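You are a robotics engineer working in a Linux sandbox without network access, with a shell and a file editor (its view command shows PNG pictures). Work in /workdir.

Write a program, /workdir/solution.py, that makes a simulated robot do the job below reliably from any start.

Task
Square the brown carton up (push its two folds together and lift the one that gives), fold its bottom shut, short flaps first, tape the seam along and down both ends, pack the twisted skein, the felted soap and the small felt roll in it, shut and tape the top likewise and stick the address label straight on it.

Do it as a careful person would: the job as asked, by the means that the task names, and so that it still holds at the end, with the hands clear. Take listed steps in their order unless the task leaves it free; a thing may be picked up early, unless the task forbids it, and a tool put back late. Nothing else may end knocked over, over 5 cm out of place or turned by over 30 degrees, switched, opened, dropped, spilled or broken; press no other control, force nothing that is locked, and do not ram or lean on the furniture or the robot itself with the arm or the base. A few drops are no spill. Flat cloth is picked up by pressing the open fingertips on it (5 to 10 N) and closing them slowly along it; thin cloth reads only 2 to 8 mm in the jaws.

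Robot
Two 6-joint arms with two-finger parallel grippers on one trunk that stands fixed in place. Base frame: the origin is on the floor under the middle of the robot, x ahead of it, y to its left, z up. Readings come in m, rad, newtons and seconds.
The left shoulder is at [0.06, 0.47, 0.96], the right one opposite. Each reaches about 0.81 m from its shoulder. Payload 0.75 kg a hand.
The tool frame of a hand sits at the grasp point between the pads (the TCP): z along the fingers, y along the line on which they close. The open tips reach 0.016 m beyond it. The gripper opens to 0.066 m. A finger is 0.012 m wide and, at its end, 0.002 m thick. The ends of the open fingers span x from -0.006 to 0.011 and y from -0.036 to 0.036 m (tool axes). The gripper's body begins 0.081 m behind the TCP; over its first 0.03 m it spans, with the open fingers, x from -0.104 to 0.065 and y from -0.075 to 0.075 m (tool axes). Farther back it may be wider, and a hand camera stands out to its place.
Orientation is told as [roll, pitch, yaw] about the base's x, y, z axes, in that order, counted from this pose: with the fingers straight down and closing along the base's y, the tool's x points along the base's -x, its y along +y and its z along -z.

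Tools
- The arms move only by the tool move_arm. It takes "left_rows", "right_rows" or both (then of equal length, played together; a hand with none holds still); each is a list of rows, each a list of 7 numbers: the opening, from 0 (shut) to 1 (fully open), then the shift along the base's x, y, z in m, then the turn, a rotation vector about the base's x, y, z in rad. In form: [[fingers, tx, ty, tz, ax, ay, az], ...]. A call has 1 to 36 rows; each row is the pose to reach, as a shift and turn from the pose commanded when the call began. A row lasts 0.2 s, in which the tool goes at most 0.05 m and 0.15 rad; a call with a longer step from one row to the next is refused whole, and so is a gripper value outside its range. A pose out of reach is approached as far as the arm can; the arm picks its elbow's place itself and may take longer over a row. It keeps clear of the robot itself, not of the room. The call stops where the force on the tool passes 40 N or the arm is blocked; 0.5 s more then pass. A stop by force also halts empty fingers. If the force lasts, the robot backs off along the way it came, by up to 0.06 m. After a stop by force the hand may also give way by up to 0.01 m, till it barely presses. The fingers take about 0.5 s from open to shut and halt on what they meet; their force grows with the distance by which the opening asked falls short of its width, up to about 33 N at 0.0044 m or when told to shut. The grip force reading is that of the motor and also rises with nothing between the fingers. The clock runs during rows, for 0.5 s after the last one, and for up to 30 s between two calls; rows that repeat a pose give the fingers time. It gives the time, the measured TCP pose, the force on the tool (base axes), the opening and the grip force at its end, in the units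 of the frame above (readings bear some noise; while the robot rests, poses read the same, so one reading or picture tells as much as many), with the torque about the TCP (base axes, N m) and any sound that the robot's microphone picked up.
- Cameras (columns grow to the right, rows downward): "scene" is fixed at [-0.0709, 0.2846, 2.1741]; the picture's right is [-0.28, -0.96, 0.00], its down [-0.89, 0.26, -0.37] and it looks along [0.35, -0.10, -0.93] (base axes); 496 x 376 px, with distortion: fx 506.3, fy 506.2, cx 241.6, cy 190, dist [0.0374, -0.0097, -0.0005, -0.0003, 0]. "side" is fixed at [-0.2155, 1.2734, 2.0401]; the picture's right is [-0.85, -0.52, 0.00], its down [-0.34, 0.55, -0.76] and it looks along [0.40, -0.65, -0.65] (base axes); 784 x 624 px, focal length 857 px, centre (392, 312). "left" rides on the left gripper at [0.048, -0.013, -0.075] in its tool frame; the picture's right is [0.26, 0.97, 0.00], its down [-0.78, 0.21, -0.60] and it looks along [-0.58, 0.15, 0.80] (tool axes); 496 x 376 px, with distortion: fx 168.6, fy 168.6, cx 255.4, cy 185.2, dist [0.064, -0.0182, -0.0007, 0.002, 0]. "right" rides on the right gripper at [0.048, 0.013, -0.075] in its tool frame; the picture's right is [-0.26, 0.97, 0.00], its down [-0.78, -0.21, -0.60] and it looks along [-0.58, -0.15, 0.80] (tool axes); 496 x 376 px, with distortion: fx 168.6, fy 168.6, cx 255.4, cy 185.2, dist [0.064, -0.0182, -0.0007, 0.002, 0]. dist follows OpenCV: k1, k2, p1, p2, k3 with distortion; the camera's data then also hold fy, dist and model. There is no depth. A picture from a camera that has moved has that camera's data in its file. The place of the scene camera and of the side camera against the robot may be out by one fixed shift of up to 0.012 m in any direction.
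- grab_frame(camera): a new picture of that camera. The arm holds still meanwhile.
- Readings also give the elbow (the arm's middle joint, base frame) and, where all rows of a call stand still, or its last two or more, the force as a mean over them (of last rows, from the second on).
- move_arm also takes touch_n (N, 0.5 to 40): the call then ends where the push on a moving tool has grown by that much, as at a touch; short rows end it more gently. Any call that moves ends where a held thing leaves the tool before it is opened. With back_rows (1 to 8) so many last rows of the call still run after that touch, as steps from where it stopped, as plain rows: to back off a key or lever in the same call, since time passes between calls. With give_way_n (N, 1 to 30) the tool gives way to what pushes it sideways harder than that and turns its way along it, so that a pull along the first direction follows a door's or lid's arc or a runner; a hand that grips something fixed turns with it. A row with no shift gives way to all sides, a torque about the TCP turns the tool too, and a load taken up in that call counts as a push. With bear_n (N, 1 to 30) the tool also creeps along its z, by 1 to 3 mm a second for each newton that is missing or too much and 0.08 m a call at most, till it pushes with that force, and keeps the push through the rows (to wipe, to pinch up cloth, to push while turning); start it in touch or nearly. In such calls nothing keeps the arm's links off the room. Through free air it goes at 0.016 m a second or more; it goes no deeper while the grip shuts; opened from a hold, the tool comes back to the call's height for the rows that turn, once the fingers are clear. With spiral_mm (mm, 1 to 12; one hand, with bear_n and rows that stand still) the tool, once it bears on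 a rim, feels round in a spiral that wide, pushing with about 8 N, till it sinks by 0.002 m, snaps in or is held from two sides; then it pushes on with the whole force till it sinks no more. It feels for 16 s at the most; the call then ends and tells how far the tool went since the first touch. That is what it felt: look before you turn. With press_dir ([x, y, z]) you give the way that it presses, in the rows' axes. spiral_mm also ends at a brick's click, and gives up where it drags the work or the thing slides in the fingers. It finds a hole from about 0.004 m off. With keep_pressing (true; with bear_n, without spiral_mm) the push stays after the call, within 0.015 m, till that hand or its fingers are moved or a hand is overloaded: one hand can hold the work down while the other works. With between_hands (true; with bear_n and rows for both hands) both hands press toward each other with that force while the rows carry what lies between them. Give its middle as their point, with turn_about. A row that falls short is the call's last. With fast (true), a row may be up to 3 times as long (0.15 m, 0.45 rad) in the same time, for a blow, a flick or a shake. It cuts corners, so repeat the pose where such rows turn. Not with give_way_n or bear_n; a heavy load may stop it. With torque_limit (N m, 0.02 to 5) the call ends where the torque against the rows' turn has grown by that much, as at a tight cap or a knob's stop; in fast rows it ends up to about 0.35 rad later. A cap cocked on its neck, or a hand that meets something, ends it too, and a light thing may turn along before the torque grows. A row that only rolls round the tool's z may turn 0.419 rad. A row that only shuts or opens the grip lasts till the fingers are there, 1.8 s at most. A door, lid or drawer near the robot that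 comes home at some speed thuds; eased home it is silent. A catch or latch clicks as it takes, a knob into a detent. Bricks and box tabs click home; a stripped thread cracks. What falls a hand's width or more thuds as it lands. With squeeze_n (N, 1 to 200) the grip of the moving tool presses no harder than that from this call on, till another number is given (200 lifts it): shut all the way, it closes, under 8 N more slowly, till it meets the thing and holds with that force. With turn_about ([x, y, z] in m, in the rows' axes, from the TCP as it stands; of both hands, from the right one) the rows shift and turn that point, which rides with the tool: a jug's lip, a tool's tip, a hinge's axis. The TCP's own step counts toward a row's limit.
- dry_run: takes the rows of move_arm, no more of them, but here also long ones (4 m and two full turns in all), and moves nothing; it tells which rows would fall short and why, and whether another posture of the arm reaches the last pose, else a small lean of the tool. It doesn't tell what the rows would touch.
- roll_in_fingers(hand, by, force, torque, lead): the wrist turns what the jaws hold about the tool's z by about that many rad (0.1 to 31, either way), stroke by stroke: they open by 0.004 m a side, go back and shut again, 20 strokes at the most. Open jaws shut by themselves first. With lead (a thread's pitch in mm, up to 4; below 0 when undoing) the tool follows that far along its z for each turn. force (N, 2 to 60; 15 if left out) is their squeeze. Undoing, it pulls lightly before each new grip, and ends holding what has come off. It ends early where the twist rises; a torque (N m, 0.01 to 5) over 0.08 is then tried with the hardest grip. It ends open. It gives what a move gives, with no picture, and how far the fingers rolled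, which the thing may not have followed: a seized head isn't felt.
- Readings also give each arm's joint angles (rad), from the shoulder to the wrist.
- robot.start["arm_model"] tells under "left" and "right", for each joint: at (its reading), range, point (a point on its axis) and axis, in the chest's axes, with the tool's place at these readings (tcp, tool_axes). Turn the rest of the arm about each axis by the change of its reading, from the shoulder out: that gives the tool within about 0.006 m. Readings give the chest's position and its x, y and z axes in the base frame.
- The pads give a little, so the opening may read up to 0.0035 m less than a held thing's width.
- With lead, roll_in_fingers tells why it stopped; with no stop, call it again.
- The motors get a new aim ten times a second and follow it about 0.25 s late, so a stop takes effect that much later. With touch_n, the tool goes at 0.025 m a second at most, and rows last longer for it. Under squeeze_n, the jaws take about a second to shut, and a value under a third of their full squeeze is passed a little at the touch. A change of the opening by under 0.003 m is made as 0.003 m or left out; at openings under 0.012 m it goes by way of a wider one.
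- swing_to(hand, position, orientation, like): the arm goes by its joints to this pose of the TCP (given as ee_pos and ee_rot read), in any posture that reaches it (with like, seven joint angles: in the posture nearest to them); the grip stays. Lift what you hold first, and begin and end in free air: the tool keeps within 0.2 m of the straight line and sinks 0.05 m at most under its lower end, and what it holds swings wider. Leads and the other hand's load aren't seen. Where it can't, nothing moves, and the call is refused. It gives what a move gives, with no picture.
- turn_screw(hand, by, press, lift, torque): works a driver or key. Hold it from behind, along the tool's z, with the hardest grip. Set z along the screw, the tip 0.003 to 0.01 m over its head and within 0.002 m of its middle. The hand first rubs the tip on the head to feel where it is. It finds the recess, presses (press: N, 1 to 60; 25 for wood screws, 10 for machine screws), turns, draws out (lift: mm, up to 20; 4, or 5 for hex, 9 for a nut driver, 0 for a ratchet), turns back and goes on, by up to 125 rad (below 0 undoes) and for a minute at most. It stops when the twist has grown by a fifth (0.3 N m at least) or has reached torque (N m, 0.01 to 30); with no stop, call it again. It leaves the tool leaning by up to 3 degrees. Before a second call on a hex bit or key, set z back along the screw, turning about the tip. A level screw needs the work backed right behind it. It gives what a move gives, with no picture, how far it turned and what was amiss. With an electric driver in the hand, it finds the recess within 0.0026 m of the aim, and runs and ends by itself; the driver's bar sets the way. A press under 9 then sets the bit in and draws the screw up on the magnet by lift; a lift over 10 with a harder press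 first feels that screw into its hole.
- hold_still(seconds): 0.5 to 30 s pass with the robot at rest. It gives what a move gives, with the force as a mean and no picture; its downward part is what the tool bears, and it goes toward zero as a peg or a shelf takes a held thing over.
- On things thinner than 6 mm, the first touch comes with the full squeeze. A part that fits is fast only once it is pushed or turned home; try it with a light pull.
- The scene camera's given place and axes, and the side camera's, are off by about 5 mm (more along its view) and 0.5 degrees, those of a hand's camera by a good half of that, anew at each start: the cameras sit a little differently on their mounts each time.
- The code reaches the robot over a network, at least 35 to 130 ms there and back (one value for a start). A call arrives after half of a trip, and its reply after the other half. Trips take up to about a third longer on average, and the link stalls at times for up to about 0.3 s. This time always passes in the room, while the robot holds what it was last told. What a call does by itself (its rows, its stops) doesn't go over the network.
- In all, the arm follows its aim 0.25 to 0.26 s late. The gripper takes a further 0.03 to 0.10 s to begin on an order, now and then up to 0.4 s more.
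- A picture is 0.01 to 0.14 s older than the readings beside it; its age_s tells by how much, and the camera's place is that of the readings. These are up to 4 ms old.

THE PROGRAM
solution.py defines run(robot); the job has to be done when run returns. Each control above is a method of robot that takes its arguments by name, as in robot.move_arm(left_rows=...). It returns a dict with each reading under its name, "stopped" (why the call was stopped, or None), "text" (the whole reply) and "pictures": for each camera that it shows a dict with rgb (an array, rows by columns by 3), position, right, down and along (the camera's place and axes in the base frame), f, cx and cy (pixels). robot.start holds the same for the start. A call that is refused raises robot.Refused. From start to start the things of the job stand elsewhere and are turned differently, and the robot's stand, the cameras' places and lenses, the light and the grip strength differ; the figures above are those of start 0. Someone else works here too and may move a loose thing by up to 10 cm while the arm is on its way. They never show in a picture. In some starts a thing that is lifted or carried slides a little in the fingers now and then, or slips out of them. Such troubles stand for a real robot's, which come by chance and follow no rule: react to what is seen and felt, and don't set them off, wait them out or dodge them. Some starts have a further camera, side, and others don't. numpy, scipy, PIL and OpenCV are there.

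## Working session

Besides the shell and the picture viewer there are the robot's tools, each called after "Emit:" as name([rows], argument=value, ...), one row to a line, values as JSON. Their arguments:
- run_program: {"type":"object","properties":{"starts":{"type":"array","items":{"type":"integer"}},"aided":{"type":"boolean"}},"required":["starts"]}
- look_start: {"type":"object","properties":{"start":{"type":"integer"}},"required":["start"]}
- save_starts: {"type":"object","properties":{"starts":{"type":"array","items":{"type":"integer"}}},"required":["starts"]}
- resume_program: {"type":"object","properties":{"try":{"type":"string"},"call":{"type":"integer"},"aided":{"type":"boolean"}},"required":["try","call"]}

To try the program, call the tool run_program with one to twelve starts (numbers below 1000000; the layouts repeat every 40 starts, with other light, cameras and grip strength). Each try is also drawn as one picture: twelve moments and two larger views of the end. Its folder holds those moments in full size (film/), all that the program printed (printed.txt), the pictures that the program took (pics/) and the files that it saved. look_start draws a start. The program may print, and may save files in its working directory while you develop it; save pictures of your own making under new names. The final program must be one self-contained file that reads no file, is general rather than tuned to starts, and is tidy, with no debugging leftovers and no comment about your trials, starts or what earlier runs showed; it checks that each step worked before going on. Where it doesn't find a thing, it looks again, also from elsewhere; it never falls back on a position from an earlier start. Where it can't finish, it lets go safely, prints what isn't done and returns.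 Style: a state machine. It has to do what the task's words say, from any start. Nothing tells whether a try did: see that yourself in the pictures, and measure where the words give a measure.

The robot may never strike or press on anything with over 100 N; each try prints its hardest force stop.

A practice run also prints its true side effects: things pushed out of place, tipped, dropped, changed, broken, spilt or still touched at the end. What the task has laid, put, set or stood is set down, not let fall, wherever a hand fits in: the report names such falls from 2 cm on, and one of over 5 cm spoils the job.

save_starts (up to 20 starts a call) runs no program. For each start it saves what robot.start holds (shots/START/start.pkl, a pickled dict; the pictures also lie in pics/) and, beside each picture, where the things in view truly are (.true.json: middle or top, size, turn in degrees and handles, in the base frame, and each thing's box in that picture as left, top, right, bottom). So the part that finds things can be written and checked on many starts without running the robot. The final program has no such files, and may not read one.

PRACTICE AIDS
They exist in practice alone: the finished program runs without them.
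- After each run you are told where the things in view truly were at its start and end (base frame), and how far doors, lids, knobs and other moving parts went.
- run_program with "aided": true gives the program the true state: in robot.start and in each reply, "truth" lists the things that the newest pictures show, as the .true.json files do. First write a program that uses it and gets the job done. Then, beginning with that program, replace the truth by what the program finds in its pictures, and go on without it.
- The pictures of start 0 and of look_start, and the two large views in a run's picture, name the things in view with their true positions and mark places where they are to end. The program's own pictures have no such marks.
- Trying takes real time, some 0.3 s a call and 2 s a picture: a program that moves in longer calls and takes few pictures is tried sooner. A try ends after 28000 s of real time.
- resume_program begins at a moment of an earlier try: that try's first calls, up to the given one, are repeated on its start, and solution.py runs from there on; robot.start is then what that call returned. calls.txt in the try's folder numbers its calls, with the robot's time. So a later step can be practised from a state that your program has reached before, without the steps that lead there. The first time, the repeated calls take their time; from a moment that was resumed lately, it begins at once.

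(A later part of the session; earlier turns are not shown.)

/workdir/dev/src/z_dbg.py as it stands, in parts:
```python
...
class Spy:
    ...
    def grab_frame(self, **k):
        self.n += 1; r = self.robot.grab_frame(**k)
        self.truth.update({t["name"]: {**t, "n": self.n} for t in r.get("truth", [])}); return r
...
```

View /workdir/tmp/a.png

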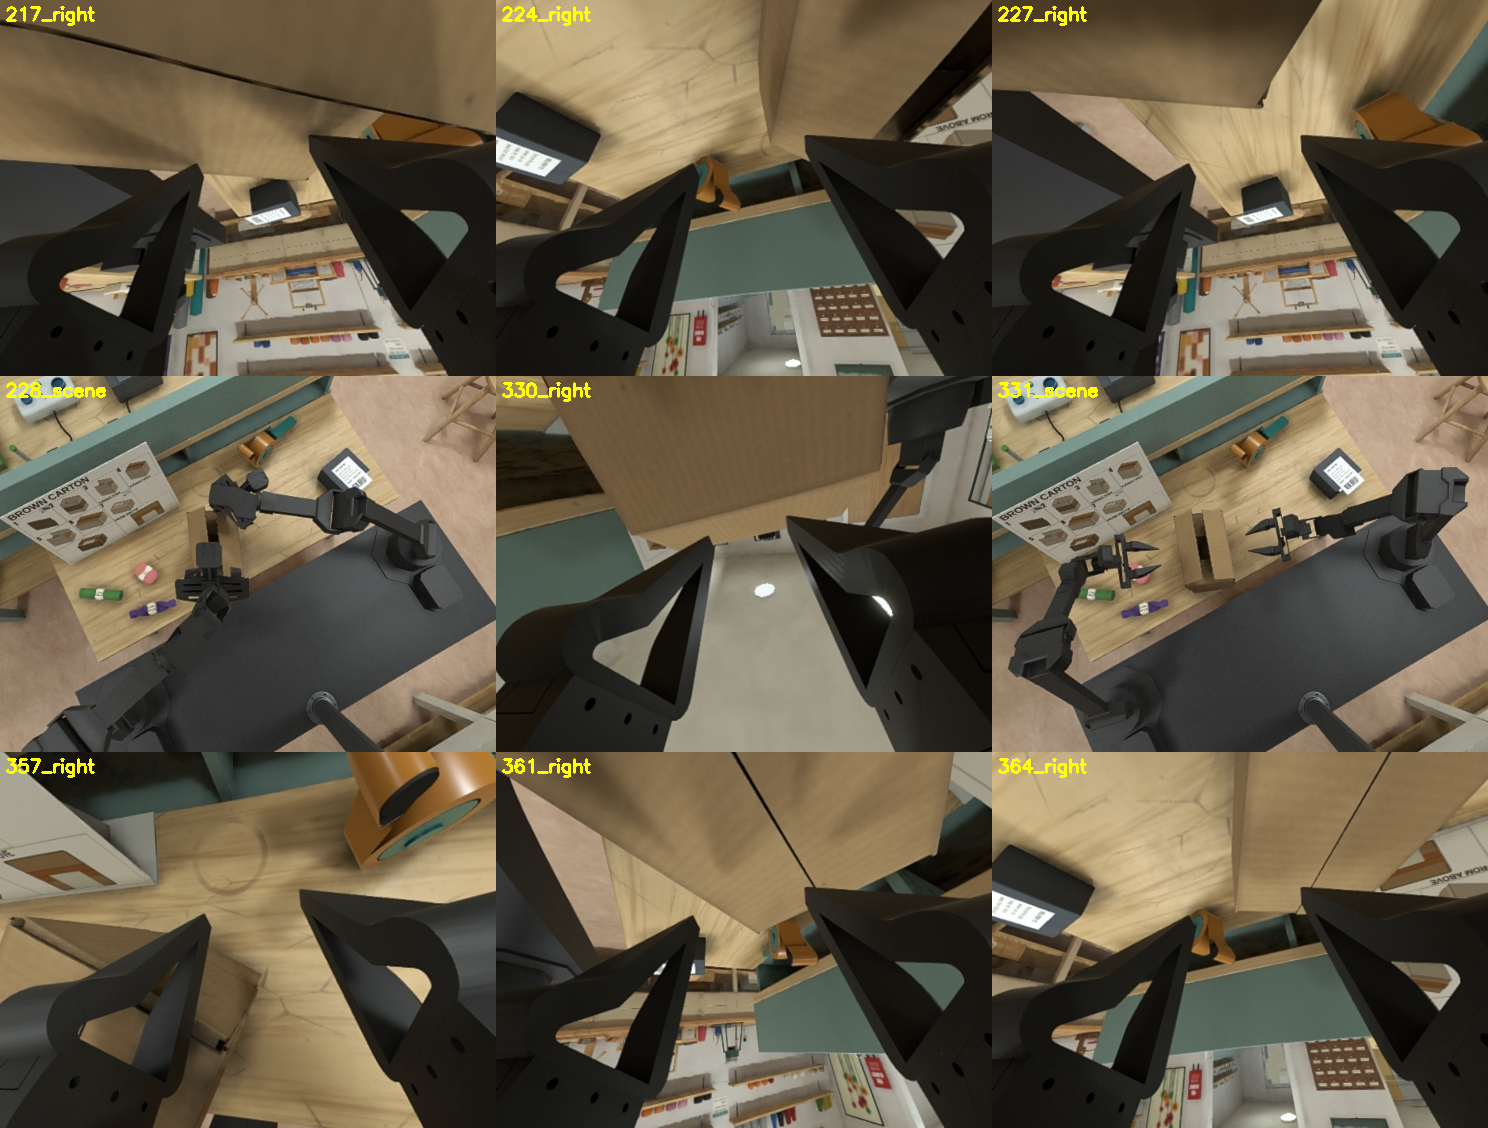

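```bash
cd /workdir; cat dev/mk.sh; sed -n 1,192p dev/src/z_dbg.py | cut -c1-220; for f in dev/src/x*.py dev/src/t1.py; do echo "--- $f"; cat $f | cut -c1-200; done
```

```text
#!/bin/bash
# usage: mk.sh '{"stop":"state"}' [extra.py]  builds the debug program;  mk.sh final   builds the plain one
cd /workdir/dev/src
if [ "$1" = final ]; then cat a_base.py b_eyes.py c_job.py d_run.py > /workdir/solution.py
else echo "$1" > /workdir/tmp/cfg.json; cat a_base.py b_eyes.py c_job.py d_run.py z_dbg.py $2 > /workdir/solution.py; fi
python3 -m py_compile /workdir/solution.py


# ---------------------------------------------------------------- development aids
import pickle, time, os, glob, traceback, json
np.set_printoptions(precision=3, suppress=True, linewidth=200)
CFG = json.load(open("/workdir/tmp/cfg.json"))
LOG = open("log.txt", "w")
def log(*a):
    print(*a, file=LOG, flush=True)
SAID = collections.Counter()
def say(*a):
    kind = str(a[0]).split()[0]; SAID[kind] += 1
    if SAID[kind] <= CFG.get("lines", 3) or kind == "File": print(*a)
    log(*a)
class Spy:
    Refused = Exception
    def __init__(self, robot):
        self.robot, self.start, self.n, self.truth, self.last, self.Refused = robot, robot.start, 0, {}, robot.start, robot.Refused
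    def move_arm(self, **k):
        self.n += 1; self.last = self.robot.move_arm(**k); r = self.last["stopped"]
        with open("forces.txt", "a") as f: print(self.n, *(v for s in ("left", "right") for key in ("_joint angles", "_force", "_wrist_torque") for v in self.last[s + key]), file=f)
        if r and "limit" in r: log("  TEXT", self.last["text"][:400].replace("\n", " | "))
        if r: (log if "as much as was asked" in r or "left the tool" in r and not (JOB[0].R.holds or "left hand" in r) else say)(f"  STOP {self.n}", r[8:90])
        for line in self.last["text"].split("\n"):
            if "out of reach" in line: log("  FAR", line[:10], line[58:260])
        return self.last
    def swing_to(self, **k):
        self.n += 1; self.last = self.robot.swing_to(**k); log(f" [{self.n} flip {k['hand']}]", self.last["stopped"]); return self.last
    def grab_frame(self, **k):
        self.n += 1; r = self.robot.grab_frame(**k)
        self.truth.update({t["name"]: {**t, "n": self.n} for t in r.get("truth", [])}); return r
    def __getstate__(self):
        return {k: v for k, v in self.__dict__.items() if k in ("n", "truth")}
    def fresh(self, age=3):
        return {k: t for k, t in self.truth.items() if t["n"] > self.n - age}
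_row = Arm.row
def row(self, p, R, gain):
    miss = self.ik(p, R)[1]
    if miss > 0.002:
        self.missed = max(getattr(self, "missed", 0), miss)
    return _row(self, p, R, gain)
Arm.row = row
_go = Hands.go
SHORTS = {"left bottom flap": "lb", "right bottom flap": "rb", "front bottom flap": "fb", "back bottom flap": "bb", "left top flap": "lt", "right top flap": "rt", "front top flap": "ft", "back top flap": "bt", "left wall
def peek(hands, cams=None):
    spy = hands.robot; cams = cams or CFG.get("cams", ["scene"]); n0 = spy.n
    for c in cams: spy.grab_frame(camera=c)
    T = spy.fresh(len(cams)); c = T.get("brown carton"); spy.n = n0
    for t in T.values(): t["n"] = n0 - 10
    A = {SHORTS[k[13:]]: round(t["now"], 1) for k, t in T.items() if k[13:] in SHORTS}
    out = " ".join(f"{k}{v}" for k, v in sorted(A.items()) if v) + (f" c {c['centre']} {c['yaw']:.0f} t{c.get('tilt')}" if c else "")
    for name in CFG.get("things", []):
        t = T.get(NAMES[name]); out += f" {name} {t['centre']} {t['yaw']:.0f} t{t.get('tilt')}" if t else ""
    t, job = T.get("teal tape gun"), JOB[0]
    if t and c and hands.R.holds == "gun" and job.seat:
        G = hands.R.R @ job.seat[1]; a, b = unit(G @ vec(-0.093, -0.018, 0)), unit(np.subtract(t["handles"][0], t["centre"]))
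        G = turn(np.cross(a, b)) @ G; r = t["centre"] + G @ ROLLER; mid, yaw = true_middle(T, job.carton); e = heading(yaw)
        out += f" ROLLER {(1000 * vec((r - mid) @ e, (r - mid) @ heading(yaw + 90), r[2] - job.carton.top[2])).round()} psi {wrap(math.degrees(math.atan2(G[2, 0], -G[:, 0] @ e)) + 180) - 180:.0f} err {((hands.R.p + hands
    log("      ", out); return T
JOB = [None]
def true_middle(T, carton):
    c, e = np.array(T["brown carton"]["centre"]), heading(T["brown carton"]["yaw"])
    n = np.cross(Z, e); n *= np.sign(n @ (carton.middle - c))
    return c + 0.072 * n, carton.yaw + wrap(T["brown carton"]["yaw"] - carton.yaw, 180)
def go(self, ways, *a, **k):
    import sys
    f = sys._getframe(1); where = f"{f.f_code.co_name}:{f.f_lineno}"
    if f.f_code.co_name in CFG.get("peek", []):
        ways = {x: [w] if isinstance(w, tuple) else list(w) for x, w in ways.items()}; n = max(map(len, ways.values())); m = CFG.get("every", 1)
        for i in range(0, n, m):
            go1(self, {x: w[min(i, len(w) - 1):i + m] for x, w in ways.items()}, where, *a, **{**k, "free": k.get("free") and i + m >= n}); peek(self)
    else:
        go1(self, ways, where, *a, **k)
def go1(self, ways, where, *a, **k):
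    n = len(self.heard)
    r = None
    try:
        _go(self, ways, *a, **k)
    except Stopped as ex:
        r = ex
    log(f" [{self.robot.n} {self.robot.last['time_s']:.0f}s {where}]", *(f"{x.name[0]} {x.tip} e{((x.p - x.aim[0]) * 1000).round().astype(int)} r{np.degrees(norm(rotvec(x.R @ x.aim[1].T))):.0f} F{x.force.round().astype(i
    for x in ways:
        if getattr(x, "missed", 0):
            (say if x.missed > 0.008 else log)(f"  REACH {where} {x.name} short {x.missed:.3f} to {x.aim[0]} q {x.aim_q.round(2)}"); x.missed = 0.0
        if norm(x.q - x.aim_q) > 0.5:
            say(f"  OFF {self.robot.n} {where} {x.name} q {x.q.round(2)} aim {x.aim_q.round(2)}")
    if self.heard[n:]:
        log("   heard", self.heard[n:][:200])
    if r:
        log("  ^ raised in", where); raise r
Hands.go = go
_choose = Hands.choose
def choose(self, arm, *a, **k):
    r = _choose(self, arm, *a, **k); (say if r[2] > 3.5 else log)(f"  choose {arm.name}", [round(float(v), 3) for v in r[0]], r[1].round(1), f"{r[2]:.2f}"); return r
Hands.choose = choose
SPY = [None]
def dump(tag, views, *more):
    pickle.dump(([(v.rgb, v.camera, v.position, v.axes, v.K, v.dist, v.gain) for v in views], SPY[0].fresh(len(views)), *more), open(f"{tag}{SPY[0].n:03d}.pkl", "wb"))
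def carton_error(c, numbers, T):
    k = Carton(c.pose, 0, 0, 0); k.numbers = numbers; out = []
    for f in range(4):
        m = k.crease(f)[0]
        t = min((t for n, t in T.items() if n.endswith("flap")), key=lambda t: norm(m - t["pivot"]), default=None)
        out.append("?" if not t or norm(m - t["pivot"]) > 0.045 else f"{'{:.0f},{:.0f},{:.0f}'.format(*((m - t['pivot']) * 1000))}@{numbers[4 + f]:.0f}/{t['now']:.0f}")
    return " ".join(out)
_fit = Carton.fit
def fit(self, views, span, doubt=()):
    t0 = time.process_time(); numbers, share = _fit(self, views, span, doubt)
    if self.pose == "lying": dump("fit", views, self.pose, self.numbers.copy(), span, doubt, numbers)
    log(f"  fit {SPY[0].n} {self.pose} {numbers[0]:.3f} {numbers[1]:.3f} {numbers[2]:.0f} sh{numbers[3]:.0f} q{share:.2f}", carton_error(self, numbers, SPY[0].fresh()), f"{time.process_time() - t0:.0f}s")
    return numbers, share
Carton.fit = fit
_find_carton = find_carton
def find_carton(cartons, views, flaps, widest):
    numbers, share, c = _find_carton(cartons, views, flaps, widest); e = carton_error(c, numbers, SPY[0].fresh())
    dump("fit", views, c.pose, c.numbers.copy(), widest, flaps, numbers)
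    bad = share < 0.72 or SPY[0].truth and ("?" in e or any(max(map(abs, v[:3])) > 14 or abs(v[3] - v[4]) > 14 and min(v[3:]) < 82 for v in (list(map(float, re.split("[,@/]", w))) for w in e.split())))
    (say if CFG.get("fits") or bad else log)(f"  FIT {SPY[0].n} {c.pose[:3]} {numbers[0]:.3f} {numbers[1]:.3f} {numbers[2]:.0f} sh{numbers[3]:.0f} q{share:.2f}", e if SPY[0].truth else numbers[4:].round())
    return numbers, share, c
_find_flat = find_flat
def find_flat(views, *a):
    p, share = _find_flat(views, *a); t = SPY[0].fresh(len(views)).get("brown carton")
    log("  flat", p, f"{share:.2f}", t and (t["centre"], t["yaw"])); return p, share
NAMES = dict(skein='twisted skein', roll='small felt roll', soap='felted soap', gun='teal tape gun', label='address label'); NAMES['standing gun'] = NAMES['gun']
_spot = spot
_tape_shown = Carton.tape_shown
def tape_shown(self, views):
    import sys
    if sys._getframe(1).f_code.co_name == "fit": return _tape_shown(self, views)
    r = _tape_shown(self, views); dump("tape", views, self.pose, self.numbers); (log if r.min() > 0.25 else say)("  tape", r.round(2)); return r
Carton.tape_shown = tape_shown
_init = Trouble.__init__
def init(self, *a):
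    _init(self, *a); log("  TROUBLE", *a)
Trouble.__init__ = init
_watch = Job.watch
def watch(self, *a, **k):
    _watch(self, *a, **k); c = self.carton
    if len(a) < 2: log("  tips", *(((x.tip - c.top) @ rot(Z, c.yaw) * 1000).round() for x in (self.L, self.R) if x not in a))
Job.watch = watch
def spot(name, views, *a, **k):
    p, score = _spot(name, views, *a, **k); t = SPY[0].fresh(len(views) * 2).get(NAMES[name])
    if len(views) < 5: dump("spot", views, name, a, p)
    log("  spot", name, p, f"{score:.2f}", t and f"err {((p[:2] - t['centre'][:2]) * 1000).round()} {wrap(p[2] - t['yaw'] - 90 * (name == 'label'), 180):.0f}"); return p, score
_label_offset = label_offset
def label_offset(view, place):
    off, share = _label_offset(view, place); dump("lab", [view], place); log(f"  label off {(off * 1000).round()} q{share:.2f}"); return off, share
_held = find_held_gun
def find_held_gun(view, p, R):
    seat, share = _held(view, p, R); (share < 0.7) and dump("held", [view], p, R, seat)
    log(f"  held {np.degrees(np.arcsin(seat[1][2, 0])):.0f}/{np.degrees(np.arctan2(seat[1][1, 0], seat[1][0, 0])):.0f} roller {(seat[0] + seat[1] @ ROLLER)} q{share:.2f}"); return seat, share
def key(r):
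    return np.r_[r["left_ee_pos"], r["right_ee_pos"], r["left_ee_rot"], r["right_ee_rot"], r["time_s"] * 0.002]
def run(robot):
    spy = SPY[0] = Spy(robot); job, state = Job(spy), "survey"; JOB[0] = job
    if robot.start["time_s"] > 1:
        f = min(sorted(glob.glob("/workdir/runs/*/state*.key"), reverse=True), key=lambda f: round(norm(np.loadtxt(f) - key(robot.start)), 3))
        state, old = unpack(open(f[:-3] + "pkl", "rb").read()); print("resumed", f[14:], state, f"{norm(np.loadtxt(f) - key(robot.start)):.3f}")
        if norm(np.loadtxt(f) - key(robot.start)) > 0.05: return
        state = CFG.get("as", {}).get(state, state)
        spy.n, spy.truth = old.hands.robot.n, old.hands.robot.truth; old.hands.robot = spy
        if "gun" in old.places: old.homes.setdefault("gun", (old.places["gun"], []))
        if "taped" not in old.__dict__: old.taped = set(CFG.get("taped", []))
        old.label_bite = CFG.get("bite", 0.03); old.go = old.hands.go; old.hands.heard = ''; job.__dict__.update(old.__dict__)
    trail, seen = [], {}
    try:
        while state != "done":
            open(f"state{spy.n:03d}.pkl", "wb").write(pack((state, job))); np.savetxt(f"state{spy.n:03d}.key", key(spy.last))
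            log("==", state, spy.n); trail.append(f"{state.replace('fold_', '')}@{spy.n}"); seen[state] = seen.get(state, 0) + 1
            if not hasattr(job, state) or seen[state] > CFG.get('max', 5) or state == CFG.get("stop") and seen[state] >= CFG.get("nth", 1) and len(trail) > 1:
                break
            state = job.step(state)
    except Exception:
        say("".join(traceback.format_exc().splitlines(True)[-4:]))
    print(" ".join(trail), "->", state)
import io
CLASSES = dict(Job=Job, Hands=Hands, Arm=Arm, Eyes=Eyes, Carton=Carton, Spy=Spy)
def pack(x):
    class P(pickle.Pickler):
        def persistent_id(self, o):
            return o.__name__ if isinstance(o, type) and o in CLASSES.values() else None
    go_, x[1].go = x[1].go, None
    b = io.BytesIO(); P(b).dump(x); x[1].go = go_; return b.getvalue()
def unpack(b):
    class U(pickle.Unpickler):
        def persistent_load(self, i):
            return CLASSES[i]
    return U(io.BytesIO(b)).load()
_roll_tape = Job.roll_tape
def roll_tape(self, *st):
    n = _roll_tape(self, *st); log(f" rips{n} at {(self.roller_at * 1000).round().astype(int)}"); return n
Job.roll_tape = roll_tape
--- dev/src/x1.py
def tape(self):
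    global say
    R = self.R; say0, say = say, log
    self.hands.enter(R, [(0.0,)], lambda: self.taping(self.seat), ["carton", "hand"])
    def to(q):
        for _ in range(3):
            try:
                n = int(np.abs(q - R.aim_q).max() / 0.02) + 1
                self.go({R: [R.pose(R.aim_q + (q - R.aim_q) * k / n) for k in range(1, n + 1)]}, free=True); self.hands.settle(R, within=0.004); return
            except Stopped: say0("slow stop")
    q = vec(0.22, 0.66, 0.97, 1.0, 0.98, -0.84)
    for d, ease in (((0.04, -0.06, 0.0, -0.095, -0.01, 0.04), 0), ((0.04, -0.06, 0.0, -0.095, -0.01, 0.04), 1), ((0, -0.06, 0, 0, 0, 0), 0), ((0, -0.03, 0, 0, 0, 0), 0), ((0, -0.06, 0.02, 0, 0, 0), 0)
                    ((0, 0, 0, -0.1, 0, 0), 0), ((0.02, 0, 0, -0.095, 0, 0.04), 0)):
        to(q + vec(0, -0.02, 0.03, 0, 0, 0)); to(q); z0 = R.tip
        ks = np.cumsum([0.15, 0.4, 0.7, 1, 1, 1] if ease else [1, 1, 1, 1])
        t0 = self.hands.robot.last["time_s"]
        try:
            self.go({R: [R.pose(q + k * vec(*d)) for k in ks]}, step=0.06, swing=0.2); r = "."
        except Stopped as e:
            r = str(e)[8:20] + str(e)[85:] + " | ".join(l for l in self.hands.robot.last["text"].split("\n")[17:])[:300]
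        say0(d, ease, r, (R.q - q).round(2), round(self.hands.robot.last["time_s"] - t0, 1))
    return "done"
Job.tape = tape
--- dev/src/x2.py
def make_room(self):
    return "take_gun"
def tape(self):
    R, spy = self.R, SPY[0]; out = []
    def snap():
        v = self.eyes.look(R); t = spy.fresh(1).get("teal tape gun")
        if not t: self.eyes.look(); t = spy.fresh(1).get("teal tape gun")
        out.append((v.rgb, v.position, v.axes, v.K, v.dist, v.gain, R.p, R.R, t))
    snap()
    Rg = lean(0, 52, 180).T
    for point, psi in (((0.5, -0.04, 0.86), -90), ((0.4, 0.0, 0.93), -115), ((0.28, 0.06, 0.87), -150)):
        s = heading(153); u = cos(psi) * s + sin(psi) * Z; w = np.cross(Z, s)
        A = np.column_stack([u, np.cross(w, u), w]) @ Rg.T
        self.hands.travel({R: (vec(*point) - A @ Rg @ (ROLLER - HANDLE), A)}); snap()
    pickle.dump(out, open("gun.pkl", "wb"))
    return "done"
Job.make_room, Job.tape = make_room, tape
--- dev/src/x3.py
def fold_left(self):
    L = self.L; seam = heading(self.carton.yaw); p = L.aim[0]
    def pk(): peek(self.hands, ["left"])
    pk()
    self.go({L: [(None, None, 0.12, NONE)] * 4}); pk()
    for d in (0.008, 0.016, 0.03):
        self.go({L: (p - d * L.aim[1][:, 2],)}, step=0.006); pk()
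    return "done"
Job.fold_left = fold_left
--- dev/src/t1.py
SURVEY = [(0.30, 0.42, 1.02, 0, 15, 0), (0.33, 0.45, 0.98, -50, 30, 0), (0.34, 0.33, 1.0, -60, 45, 50), (0.33, 0.22, 0.98, -30, 20, 90),
          (0.28, 0.18, 1.0, -20, 35, 0), (0.32, 0.17, 0.96, -50, 40, -60), (0.30, 0.20, 1.0, 20, 35, -40), (0.33, 0.30, 0.97, 40, 25, 0), (0.27, 0.33, 1.03, -15, 45, 0), (0.22, 0.4, 1.02, -30, 10, 0)]
def run(robot):
    b = Hands(robot); log = []
    b.solid["back"] = [between((0.5, -1, 0), (1, 1, 1.04))]
    for x, y, z, toward, tilt, roll in SURVEY:
        b.travel({a: (vec(x, y * a.side, z), lean(toward * a.side, tilt, roll * a.side), 1) for a in (b.L, b.R)})
        for a in (b.L, b.R):
            r = robot.grab_frame(camera=a.name); log.append((a.name, r))
        print(b.L.q.round(2), b.R.q.round(2))
    log.append(("scene", robot.grab_frame(camera="scene")))
    pickle.dump((robot.start, log), open("survey.pkl", "wb"))
    try:
        print(len(open("/workdir/dev/cam.py").read()))
    except Exception as e:
        print(e)
```

```bash
cd /workdir; sed -n '/^def lean/,/^class Arm/p' dev/src/a_base.py; sed -n '/^class Hands/,$p' dev/src/a_base.py; sed -n 265,288p dev/src/c_job.py; sed -n 489,496p dev/src/c_job.py
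```

```text
def lean(toward, tilt, roll=0.0):
    """Tool axes with the fingers tilted from straight down toward a heading, then rolled."""
    return rot(Z, toward) @ rot(Y, -tilt) @ DOWN @ rot(Z, roll)


def tip_at(point, R, grip=None, push=None):
    """A way point that puts the middle between the fingertips at a point."""
    return point - TIP * R[:, 2], R, grip, push


def block(middle, yaw, size):
    """An obstacle: middle, axes and half sizes."""
    return np.asarray(middle, float), rot(Z, yaw), np.asarray(size, float) / 2


def between(low, high):
    return block(np.add(low, high) / 2, 0, np.subtract(high, low))


def depths(balls, blocks):
    """How deep the balls (rows of x, y, z, radius) reach into each of the blocks."""
    found = []
    for middle, axes, half in blocks:
        out = np.abs((balls[:, :3] - middle) @ axes) - half
        gap = np.linalg.norm(np.maximum(out, 0), axis=1) + np.minimum(out.max(axis=1), 0) - balls[:, 3]
        found.append(max(0.0, -gap.min()))
    return np.array(found)


def overlap(balls, blocks):
    return depths(balls, blocks).max(initial=0.0)


# ---------------------------------------------------------------- arms

class Arm:
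class Hands:
    """Moves one arm or both through way points, each (position, axes, opening, push); None keeps a part."""

    PACE = vec(16, 16, 14, 9, 10, 9)

    def __init__(self, robot):
        self.robot, self.heard = robot, ""
        self.L, self.R = Arm("left", robot.start), Arm("right", robot.start)
        self.solid = {"table": [between((0.15, -1, 0), (1, 1, TABLE))],
                      "stand": [between((-0.5, -0.7, 0), (0.195, 0.7, 0.862))],
                      "shoulders": [block(arm.shoulder - 0.04 * Z, 0, (0.16, 0.16, 0.2)) for arm in (self.L, self.R)]}

    def other(self, arm):
        return self.R if arm is self.L else self.L

    @staticmethod
    def fill(ways, now, step, swing):
        """Cut the ways into rows of equal number.

        A shoulder starts to rise gently, and stays slow while its arm is stretched, or its strain would read as a blow.
        A push is let go slowly, or the card may cling to the fingertip.
        """
        rows, speed = {arm: [] for arm in ways}, 0.0
        for i in range(max(map(len, ways.values()))):
            goal = {}
            for arm, way in ways.items():
                given = (*way[min(i, len(way) - 1)], None, None, None)
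                goal[arm] = tuple(old if new is None else new for old, new in zip(now[arm], given))
            turns = {arm: rotvec(goal[arm][1] @ now[arm][1].T) for arm in ways}
            easing = any(norm(now[arm][3]) > 4.5 and not goal[arm][3].any() for arm in ways)
            n = max(max(norm(goal[arm][0] - now[arm][0]) / (0.003 if easing else step), norm(turns[arm]) / swing,
                        norm(goal[arm][3] - now[arm][3]) / 2.5) for arm in ways)
            rise = max(1e-9, *(arm.droop(*now[arm][:2]) - arm.droop(*goal[arm][:2]) for arm in ways))
            shares, fastest = [], ramp(max(arm.postures(*now[arm][:2])[1] for arm in ways), -0.06, -0.025, 0.09, 0.022)
            while sum(shares) < 1 - 1e-6:
                speed = min(rise / max(n, 1.0), speed + 0.012, fastest)
                shares.append(speed / rise)
            for arm in ways:
                (p, R, _, push), (target, _, grip, pushed) = now[arm], goal[arm]
                rows[arm] += [(p + (target - p) * k, turn(turns[arm] * k) @ R, grip, push + (pushed - push) * k)
                              for k in np.cumsum(shares) / sum(shares)]
            now = goal
        return rows

    def play(self, rows, gain):
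        """Send rows to the robot. Where it ends the call early, gives the reason and the number of the last row played."""
        asked, lists = {arm: [arm.cmd] for arm in (self.L, self.R)}, {}
        for arm in rows:
            lists[arm.name + "_rows"] = []
            for p, axes, arm.grip, arm.push in rows[arm]:
                (cp, cR), (lp, lR) = arm.row(p, axes, gain), asked[arm][-1]
                shift, rv = cp - lp, rotvec(cR @ lR.T)
                cp = lp + shift / max(1.0, norm(shift) / 0.049)
                cR = turn(rv / max(1.0, norm(rv) / 0.147)) @ lR
                asked[arm].append((cp, cR))
                lists[arm.name + "_rows"].append([float(v) for v in (arm.grip, *(cp - arm.cmd[0]), *rotvec(cR @ arm.cmd[1].T))])
            arm.cmd = asked[arm][-1]
        reply = self.robot.move_arm(**lists)
        self.note(reply)
        short = re.search(r"\w+ hand out of reach.*", reply["text"])
        why = reply["stopped"] or short and max(arm.miss for arm in rows) > 0.012 and short.group()
        if not why:
            return None, None
        played = int((re.findall(r"row (\d+)", why) or [1])[0])
        for arm, poses in asked.items():
            arm.halt(poses[played - 1:played + 1] if arm in rows else poses * 2, "measured one" in why)
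            arm.grip = rows[arm][played - 1][2] if arm in rows else arm.grip
        return why, played - 1

    def go(self, ways, step=0.03, swing=0.11, free=False, gain=5.0, patience=3):
        """Raises Stopped where the robot ends the motion early for a reason that matters. free: the hands end in free air."""
        ways = {arm: [way] if isinstance(way, tuple) else list(way) for arm, way in ways.items()}
        now = {arm: (*arm.aim, arm.grip, arm.push) for arm in (self.L, self.R)}
        rows = self.fill(ways, now, step, swing)
        for first in range(0, max(map(len, rows.values())), 36):
            why, last = self.play({arm: rows[arm][first:first + 36] for arm in ways}, gain)
            if why:
                rest = {arm: rows[arm][first + last + 1:] or rows[arm][-1:] if arm in ways else [now[arm]] for arm in now}
                if not (patience and any(arm.shrugs_off(why, rest[arm][0]) for arm in now)):
                    raise Stopped(why)
                self.go(rest, step, swing, False, gain, patience - 1)
                break
        if free:
            for arm in ways:
                arm.learn(0.5)

    def note(self, reply):
        self.L.read(reply)
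        self.R.read(reply)
        self.heard += "".join(re.findall(r"heard:(.*)", reply["text"]))

    def jaws(self, arms, grip, push=None):
        """Open or shut the fingers where they stand; a hard squeeze may count as a block, and is then finished."""
        for arm in arms:
            arm.holds, arm.load = None, np.zeros((0, 4))
        for _ in range(2):
            with contextlib.suppress(Stopped):
                return self.go({arm: [(None, None, grip, push)] * 4 for arm in arms})

    def settle(self, *arms, within=0.0015):
        """Correct hands that are in free air till they rest at their aims."""
        for _ in range(3):
            off = [arm for arm in arms if arm.miss > within]
            if not off:
                return
            for arm in off:
                arm.learn(0.9)
                arm.aim_q = arm.ik(arm.p, arm.R)[0]
            self.go({arm: arm.aim for arm in off}, gain=12.0)

    def creep(self, goals, steps):
        """Move level in short steps, and correct the height after each."""
        starts = {arm: arm.aim[0] for arm in goals}
        for k in np.arange(1, steps + 1) / steps:
            self.go({arm: (level(starts[arm] + k * (p - starts[arm]), p[2]), *more) for arm, (p, *more) in goals.items()}, step=0.004)
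            for arm in goals:
                arm.steer(Z)

    def lower(self, arm, depth):
        """Go down in steps by at most this much, till the hand lags because something bears it."""
        lag = arm.p[2] - arm.aim[0][2]
        for _ in range(round(depth / 0.007)):
            self.go({arm: (arm.aim[0] - 0.007 * Z,)})
            if arm.p[2] - arm.aim[0][2] > lag + 0.005:
                return

    def obstacles(self, arm, ignore=()):
        found = [] if "hand" in ignore else self.other(arm).blocks()
        return found + [b for name, blocks in self.solid.items() if name not in ignore for b in blocks]

    def sample(self, arm, way):
        return self.fill({arm: way}, {arm: (*way[0][:2], arm.grip, NONE)}, 0.05, 0.25)[arm]

    def rate(self, arm, way, ignore=()):
        """What a way costs in reach, joint room and overlap of the hand's body with things."""
        poses = self.sample(arm, way)
        cost, first = arm.rate(poses)
        balls = np.vstack([arm.balls(p, R) for p, R, *_ in poses])
        return cost + 80 * overlap(balls, self.obstacles(arm, ignore)), first

    def choose(self, arm, options, way_for, ignore=()):
        """Of options (dislike, arguments for way_for), the arguments of the cheapest way, its posture and its cost."""
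        best = None
        for dislike, *arguments in sorted(options, key=lambda o: o[0]):
            if best and dislike >= best[2]:
                break
            cost, first = self.rate(arm, way_for(*arguments), ignore)
            if not best or dislike + cost < best[2]:
                best = arguments, first, dislike + cost
        return best

    def enter(self, arm, options, way_for, ignore=()):
        """Travel to the first point of the cheapest way and give its arguments."""
        arguments, first, _ = self.choose(arm, options, way_for, ignore)
        self.travel({arm: way_for(*arguments)[0]}, {arm: first})
        return arguments

    def route(self, arm, goal, q, grip):
        """Postures that lead to q with least overlap: directly, over higher points or by the arm's own side."""
        blocks, widest = self.obstacles(arm), max(grip, arm.grip)

        def raised(pose, near, up, back):
            back = max(back, 1.2 * arm.postures(pose[0] + up * Z, pose[1])[1] + 0.02)
            return arm.ik(pose[0] + up * Z + back * unit(level(arm.shoulder - pose[0], 0)), pose[1], near)[0]

        def steps(stops, pace):
            out = []
            for a, b in zip([arm.aim_q] + stops, stops):
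                n = max(1, math.ceil(np.abs((b - a) * pace).max()))
                out += [a + (b - a) * k / n for k in range(1, n + 1)]
            return out

        def reach(postures):
            return depths(np.vstack([arm.balls(*arm.pose(s), widest) for s in postures]) + vec(0, 0, 0, 0.02), blocks)

        lifts = ((0.08, 0.0), (0.16, 0.06))
        starts = [[]] + [[raised(arm.aim, arm.aim_q, *lift)] for lift in lifts]
        ends = [[]] + [[raised(goal, q, *lift)] for lift in lifts]
        aside = np.r_[arm.ik(vec(0.3, 0.36 * arm.side, 1.1), lean(0, 20))[0][:3], (arm.aim_q + q)[3:] / 2]
        routes = [a + middle + b + [q] for middle in ([], [aside]) for a in starts for b in ends]
        best, unavoidable = None, reach([arm.aim_q, q])
        for stops in sorted(routes, key=lambda stops: len(steps(stops, self.PACE))):
            depth = (reach(steps(stops, self.PACE)) - unavoidable).max()
            if not best or depth < best[0] - 0.002:
                best = depth, stops
            if depth < 0.002:
                break
        return steps(best[1], self.PACE)

    def flip(self, arm, q):
        """Rows cannot lead the wrist through its straight position, but a swing by the joints can. Tells whether it did."""
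        p, R = arm.command(*arm.pose(q), q)
        try:
            reply = self.robot.swing_to(hand=arm.name, position=p.tolist(), like=np.insert(q - arm.offset, 2, 0.0).tolist(),
                                        orientation=Rotation.from_matrix(R @ DOWN).as_euler("xyz").tolist())
        except self.robot.Refused:
            return False
        self.note(reply)
        arm.aim, arm.aim_q, arm.cmd = arm.pose(q), q, (p, R)
        if reply["stopped"]:
            arm.halt([arm.cmd] * 2, True)
            raise Stopped(reply["stopped"])
        return True

    def flip_aside(self, arm):
        """Bend the wrist the other way high up on the arm's own side."""
        before = np.r_[arm.ik(vec(0.4, 0.4 * arm.side, 1.2), lean(0, 50))[0][:3], 0, 0.3 * np.sign(arm.aim_q[4]), 0]
        self.travel({arm: arm.pose(before)}, {arm: before})
        if not self.flip(arm, before * vec(1, 1, 1, 1, -1, 1)):
            raise Stopped(f"the {arm.name} wrist does not swing over")

    def travel(self, goals, postures=None):
        """Go by the joints to way points in free air."""
        ways = {}
        for arm, goal in goals.items():
            p, R, grip, push = (*goal, None, None)[:4]
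            q = arm.ik(p, R, (postures or {}).get(arm, arm.rate([goal])[1]))[0]
            route = [arm.aim_q] + self.route(arm, goal, q, arm.grip if grip is None else grip)
            ways[arm] = [(*arm.pose(s), grip, push) for s in route]
            if q[4] * arm.aim_q[4] < 0:
                bends = np.sign(q[4]) * np.array(route)[:, 4]
                before = max(np.flatnonzero(bends < -0.3), default=0)
                after = min(before + np.flatnonzero(bends[before:] > 0.3), default=len(route) - 1)
                roomy = all(norm(pose[0] - self.other(arm).p) > 0.2 for pose in ways[arm][before:after + 1])
                if roomy:
                    self.go({arm: ways[arm][:before + 1]}, step=0.045, swing=0.14)
                if not (roomy and self.flip(arm, route[after])):
                    self.flip_aside(arm)
                    return self.travel(goals, {**(postures or {}), arm: q})
                ways[arm] = ways[arm][after:]
        self.go(ways, step=0.045, swing=0.14, free=True)
    def survey(self):
        """Look round with both hands, calibrate on what is seen and find the things."""
        self.solid["back"], views = [between((0.5, -1, 0), (1, 1, 1.04))], []
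        for x, y, z, toward, tilt, roll in SURVEY:
            self.hands.travel({arm: (vec(x, y * arm.side, z), lean(toward * arm.side, tilt, roll * arm.side), 1)
                               for arm in (self.L, self.R)})
            views += [self.eyes.look(self.L), self.eyes.look(self.R)]
        views.append(self.eyes.look())
        self.flat, share = self.eyes.calibrate(views)
        if share < 0.55:
            return "survey"
        for name in (*ITEMS, "gun", "label"):
            side = 1 if name in ITEMS else -1
            place, score = spot(name, [v for v in views if not v.arm or v.arm.side == side], (self.flat[0] + 0.04, 0.36 * side), 0.3)
            if score < 0.4:
                return "survey"
            self.note(name, place)
        self.front = table_front(views, min(place[0] for place in (self.flat, *self.places.values())))
        self.solid["back"] = [between((self.front + 0.35, -0.02, 0), (1, 0.7, 1.04)), between((self.front + 0.49, -1, 0), (1, 1, 1.1))]
        self.carton, self.homes["gun"] = lying(self.flat, 0), (self.places["gun"], [])
        return "make_room"

    # ------------------------------------------------------------ squaring the carton

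    @staticmethod
    def withdrawn(p, R):
        return p - 0.035 * R[:, 2] + 0.025 * Z, R

    def let_go(self, *arms):
        self.hands.jaws(arms, 1, NONE)
        self.go({arm: self.withdrawn(*arm.aim) for arm in arms})
```

```bash
cd /workdir; sed -n 168,183p runs/186_start239/calls.txt | tr '\n' ';'; cat > solution.py <<'E'
def run(robot):
    print(robot.start["right_ee_pos"], robot.start["right_width"])
    for t in robot.grab_frame(camera="scene").get("truth", []):
        if "gun" in t["name"]: print(t)
E
```

```text
168 296.9 s grab_frame;169 303.4 s move_arm;170 303.5 s grab_frame;171 309.2 s move_arm;172 309.4 s grab_frame;173 311.9 s move_arm;174 312.0 s grab_frame;175 315.8 s move_arm;176 317.6 s move_arm;177 318.4 s move_arm;178 319.8 s move_arm;179 321.3 s move_arm;180 323.7 s move_arm;181 323.8 s grab_frame;182 323.9 s grab_frame;183 330.9 s move_arm;
```

Emit:
resume_program(try="186_start239", call=183, aided=true)

```text
start 239: the program ran to its end; ended at 331 s after 1 calls; force stops 0; side effects: none; picture: runs/187_start239/film.png
truly, at the start (base frame, m): brown carton middle [0.406, 0.053, 0.742], turned -56.0 degrees; twisted skein middle [0.296, 0.317, 0.758], turned -104.0 degrees; brown carton inside top [0.368, 0.028, 0.813], turned -56.0 degrees; felted soap middle [0.416, 0.236, 0.756], turned -125.0 degrees; small felt roll middle [0.421, 0.444, 0.759], turned 57.0 degrees; address label middle [0.359, -0.468, 0.815], turned -77.0 degrees; brown carton front bottom flap middle [0.334, 0.005, 0.742], turned to 0.0 degrees (shut 90.0, open 0.0); brown carton left bottom flap middle [0.317, 0.036, 0.748], turned to 0.0 degrees (shut 90.0, open 0.0); brown carton back bottom flap middle [0.411, -0.112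, 0.751], turned to 0.0 degrees (shut 90.0, open 0.0); brown carton left wall middle [0.386, 0.082, 0.748], turned to 2.0 degrees (shut 90.0, open 0.0); brown carton back wall middle [0.483, -0.064, 0.751], turned to 178.0 degrees (shut 90.0, open 0.0); brown carton right bottom flap middle [0.433, -0.139, 0.744], turned to -0.0 degrees (shut 90.0, open 0.0); brown carton left top flap middle [0.455, 0.128, 0.748], turned to 0.0 degrees (shut 90.0, open 0.0); brown carton front top flap middle [0.478, 0.1, 0.742], turned to 0.0 degrees (shut 90.0, open 0.0); brown carton back top flap middle [0.555, -0.016, 0.751], turned to 0.0 degrees (shut 90.0, open 0.0); leaflet middle [0.63, 0.286, 0.887], turned -88.0 degrees
truly, at the end (base frame, m): brown carton middle [0.318, -0.055, 0.861], turned -25.0 degrees; twisted skein middle [0.296, 0.317, 0.758], turned -104.0 degrees; brown carton inside top [0.348, 0.01, 0.906], turned -25.0 degrees; felted soap middle [0.412, 0.285, 0.756], turned -157.0 degrees; small felt roll middle [0.421, 0.444, 0.759], turned 57.0 degrees; address label middle [0.359, -0.468, 0.815], turned -77.0 degrees; brown carton front bottom flap middle [0.33, -0.03, 0.934], turned to 52.5 degrees (shut 90.0, open 0.0); brown carton right bottom flap middle [0.415, -0.02, 0.907], turned to 91.3 degrees (shut 90.0, open 0.0); brown carton back bottom flap middle [0.371, 0.047, 0.933], turned to 53.2 degrees (shut 90.0, open 0.0); brown carton left bottom flap middle [0.285, 0.038, 0.909], turned to 88.5 degrees (shut 90.0, open 0.0); brown carton back wall middle [0.383, 0.073, 0.861], turned to 92.1 degrees (shut 90.0, open 0.0); brown carton left wall middle [0.253, 0.054, 0.861], turned to 87.9 degrees (shut 90.0, open 0.0); brown carton front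 top flap middle [0.32, -0.052, 0.775], turned to 6.5 degrees (shut 90.0, open 0.0); brown carton right top flap middle [0.447, -0.036, 0.779], turned to 0.0 degrees (shut 90.0, open 0.0); brown carton back top flap middle [0.383, 0.073, 0.775], turned to 0.2 degrees (shut 90.0, open 0.0); brown carton left top flap middle [0.253, 0.054, 0.779], turned to -1.2 degrees (shut 90.0, open 0.0)
truly, parts that move: brown carton front bottom flap turns from 90 (shut) to 0 (open) degrees: 0 at the start, -4.4 to 90.6 on the way, 52.5 at the end; brown carton left bottom flap turns from 90 (shut) to 0 (open) degrees: 0 at the start, -1.8 to 105.3 on the way, 88.5 at the end; brown carton back bottom flap turns from 90 (shut) to 0 (open) degrees: 0 at the start, -0.7 to 90.4 on the way, 53.2 at the end; brown carton left wall turns from 90 (shut) to 0 (open) degrees: 2 at the start, 2 to 135 on the way, 87.9 at the end; brown carton back wall turns from 90 (shut) to 0 (open) degrees: 178 at the start, 45 to 178 on the way, 92.1 at the end; brown carton right bottom flap turns from 90 (shut) to 0 (open) degrees: -0 at the start, -0 to 163.1 on the way, 91.3 at the end; brown carton left top flap turns from 90 (shut) to 0 (open) degrees: 0 at the start, -1.2 to 0 on the way, -1.2 at the end; brown carton front top flap turns from 90 (shut) to 0 (open) degrees: 0 at the start, 0 to 18.8 on the way, 6.5 at the end
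[0.3724, -0.0273, 0.9667] 0.066
{'name': 'teal tape gun', 'centre': [0.61, -0.291, 0.789], 'size': [0.307, 0.125, 0.058], 'yaw': 110.0, 'tilt': 90, 'foot_top_z': [0.676, 0.903], 'handles': [[0.642, -0.379, 0.772]]}
```

```bash
cd /workdir; cp tmp/final_180.py solution.py
```

```text
(no output)
```

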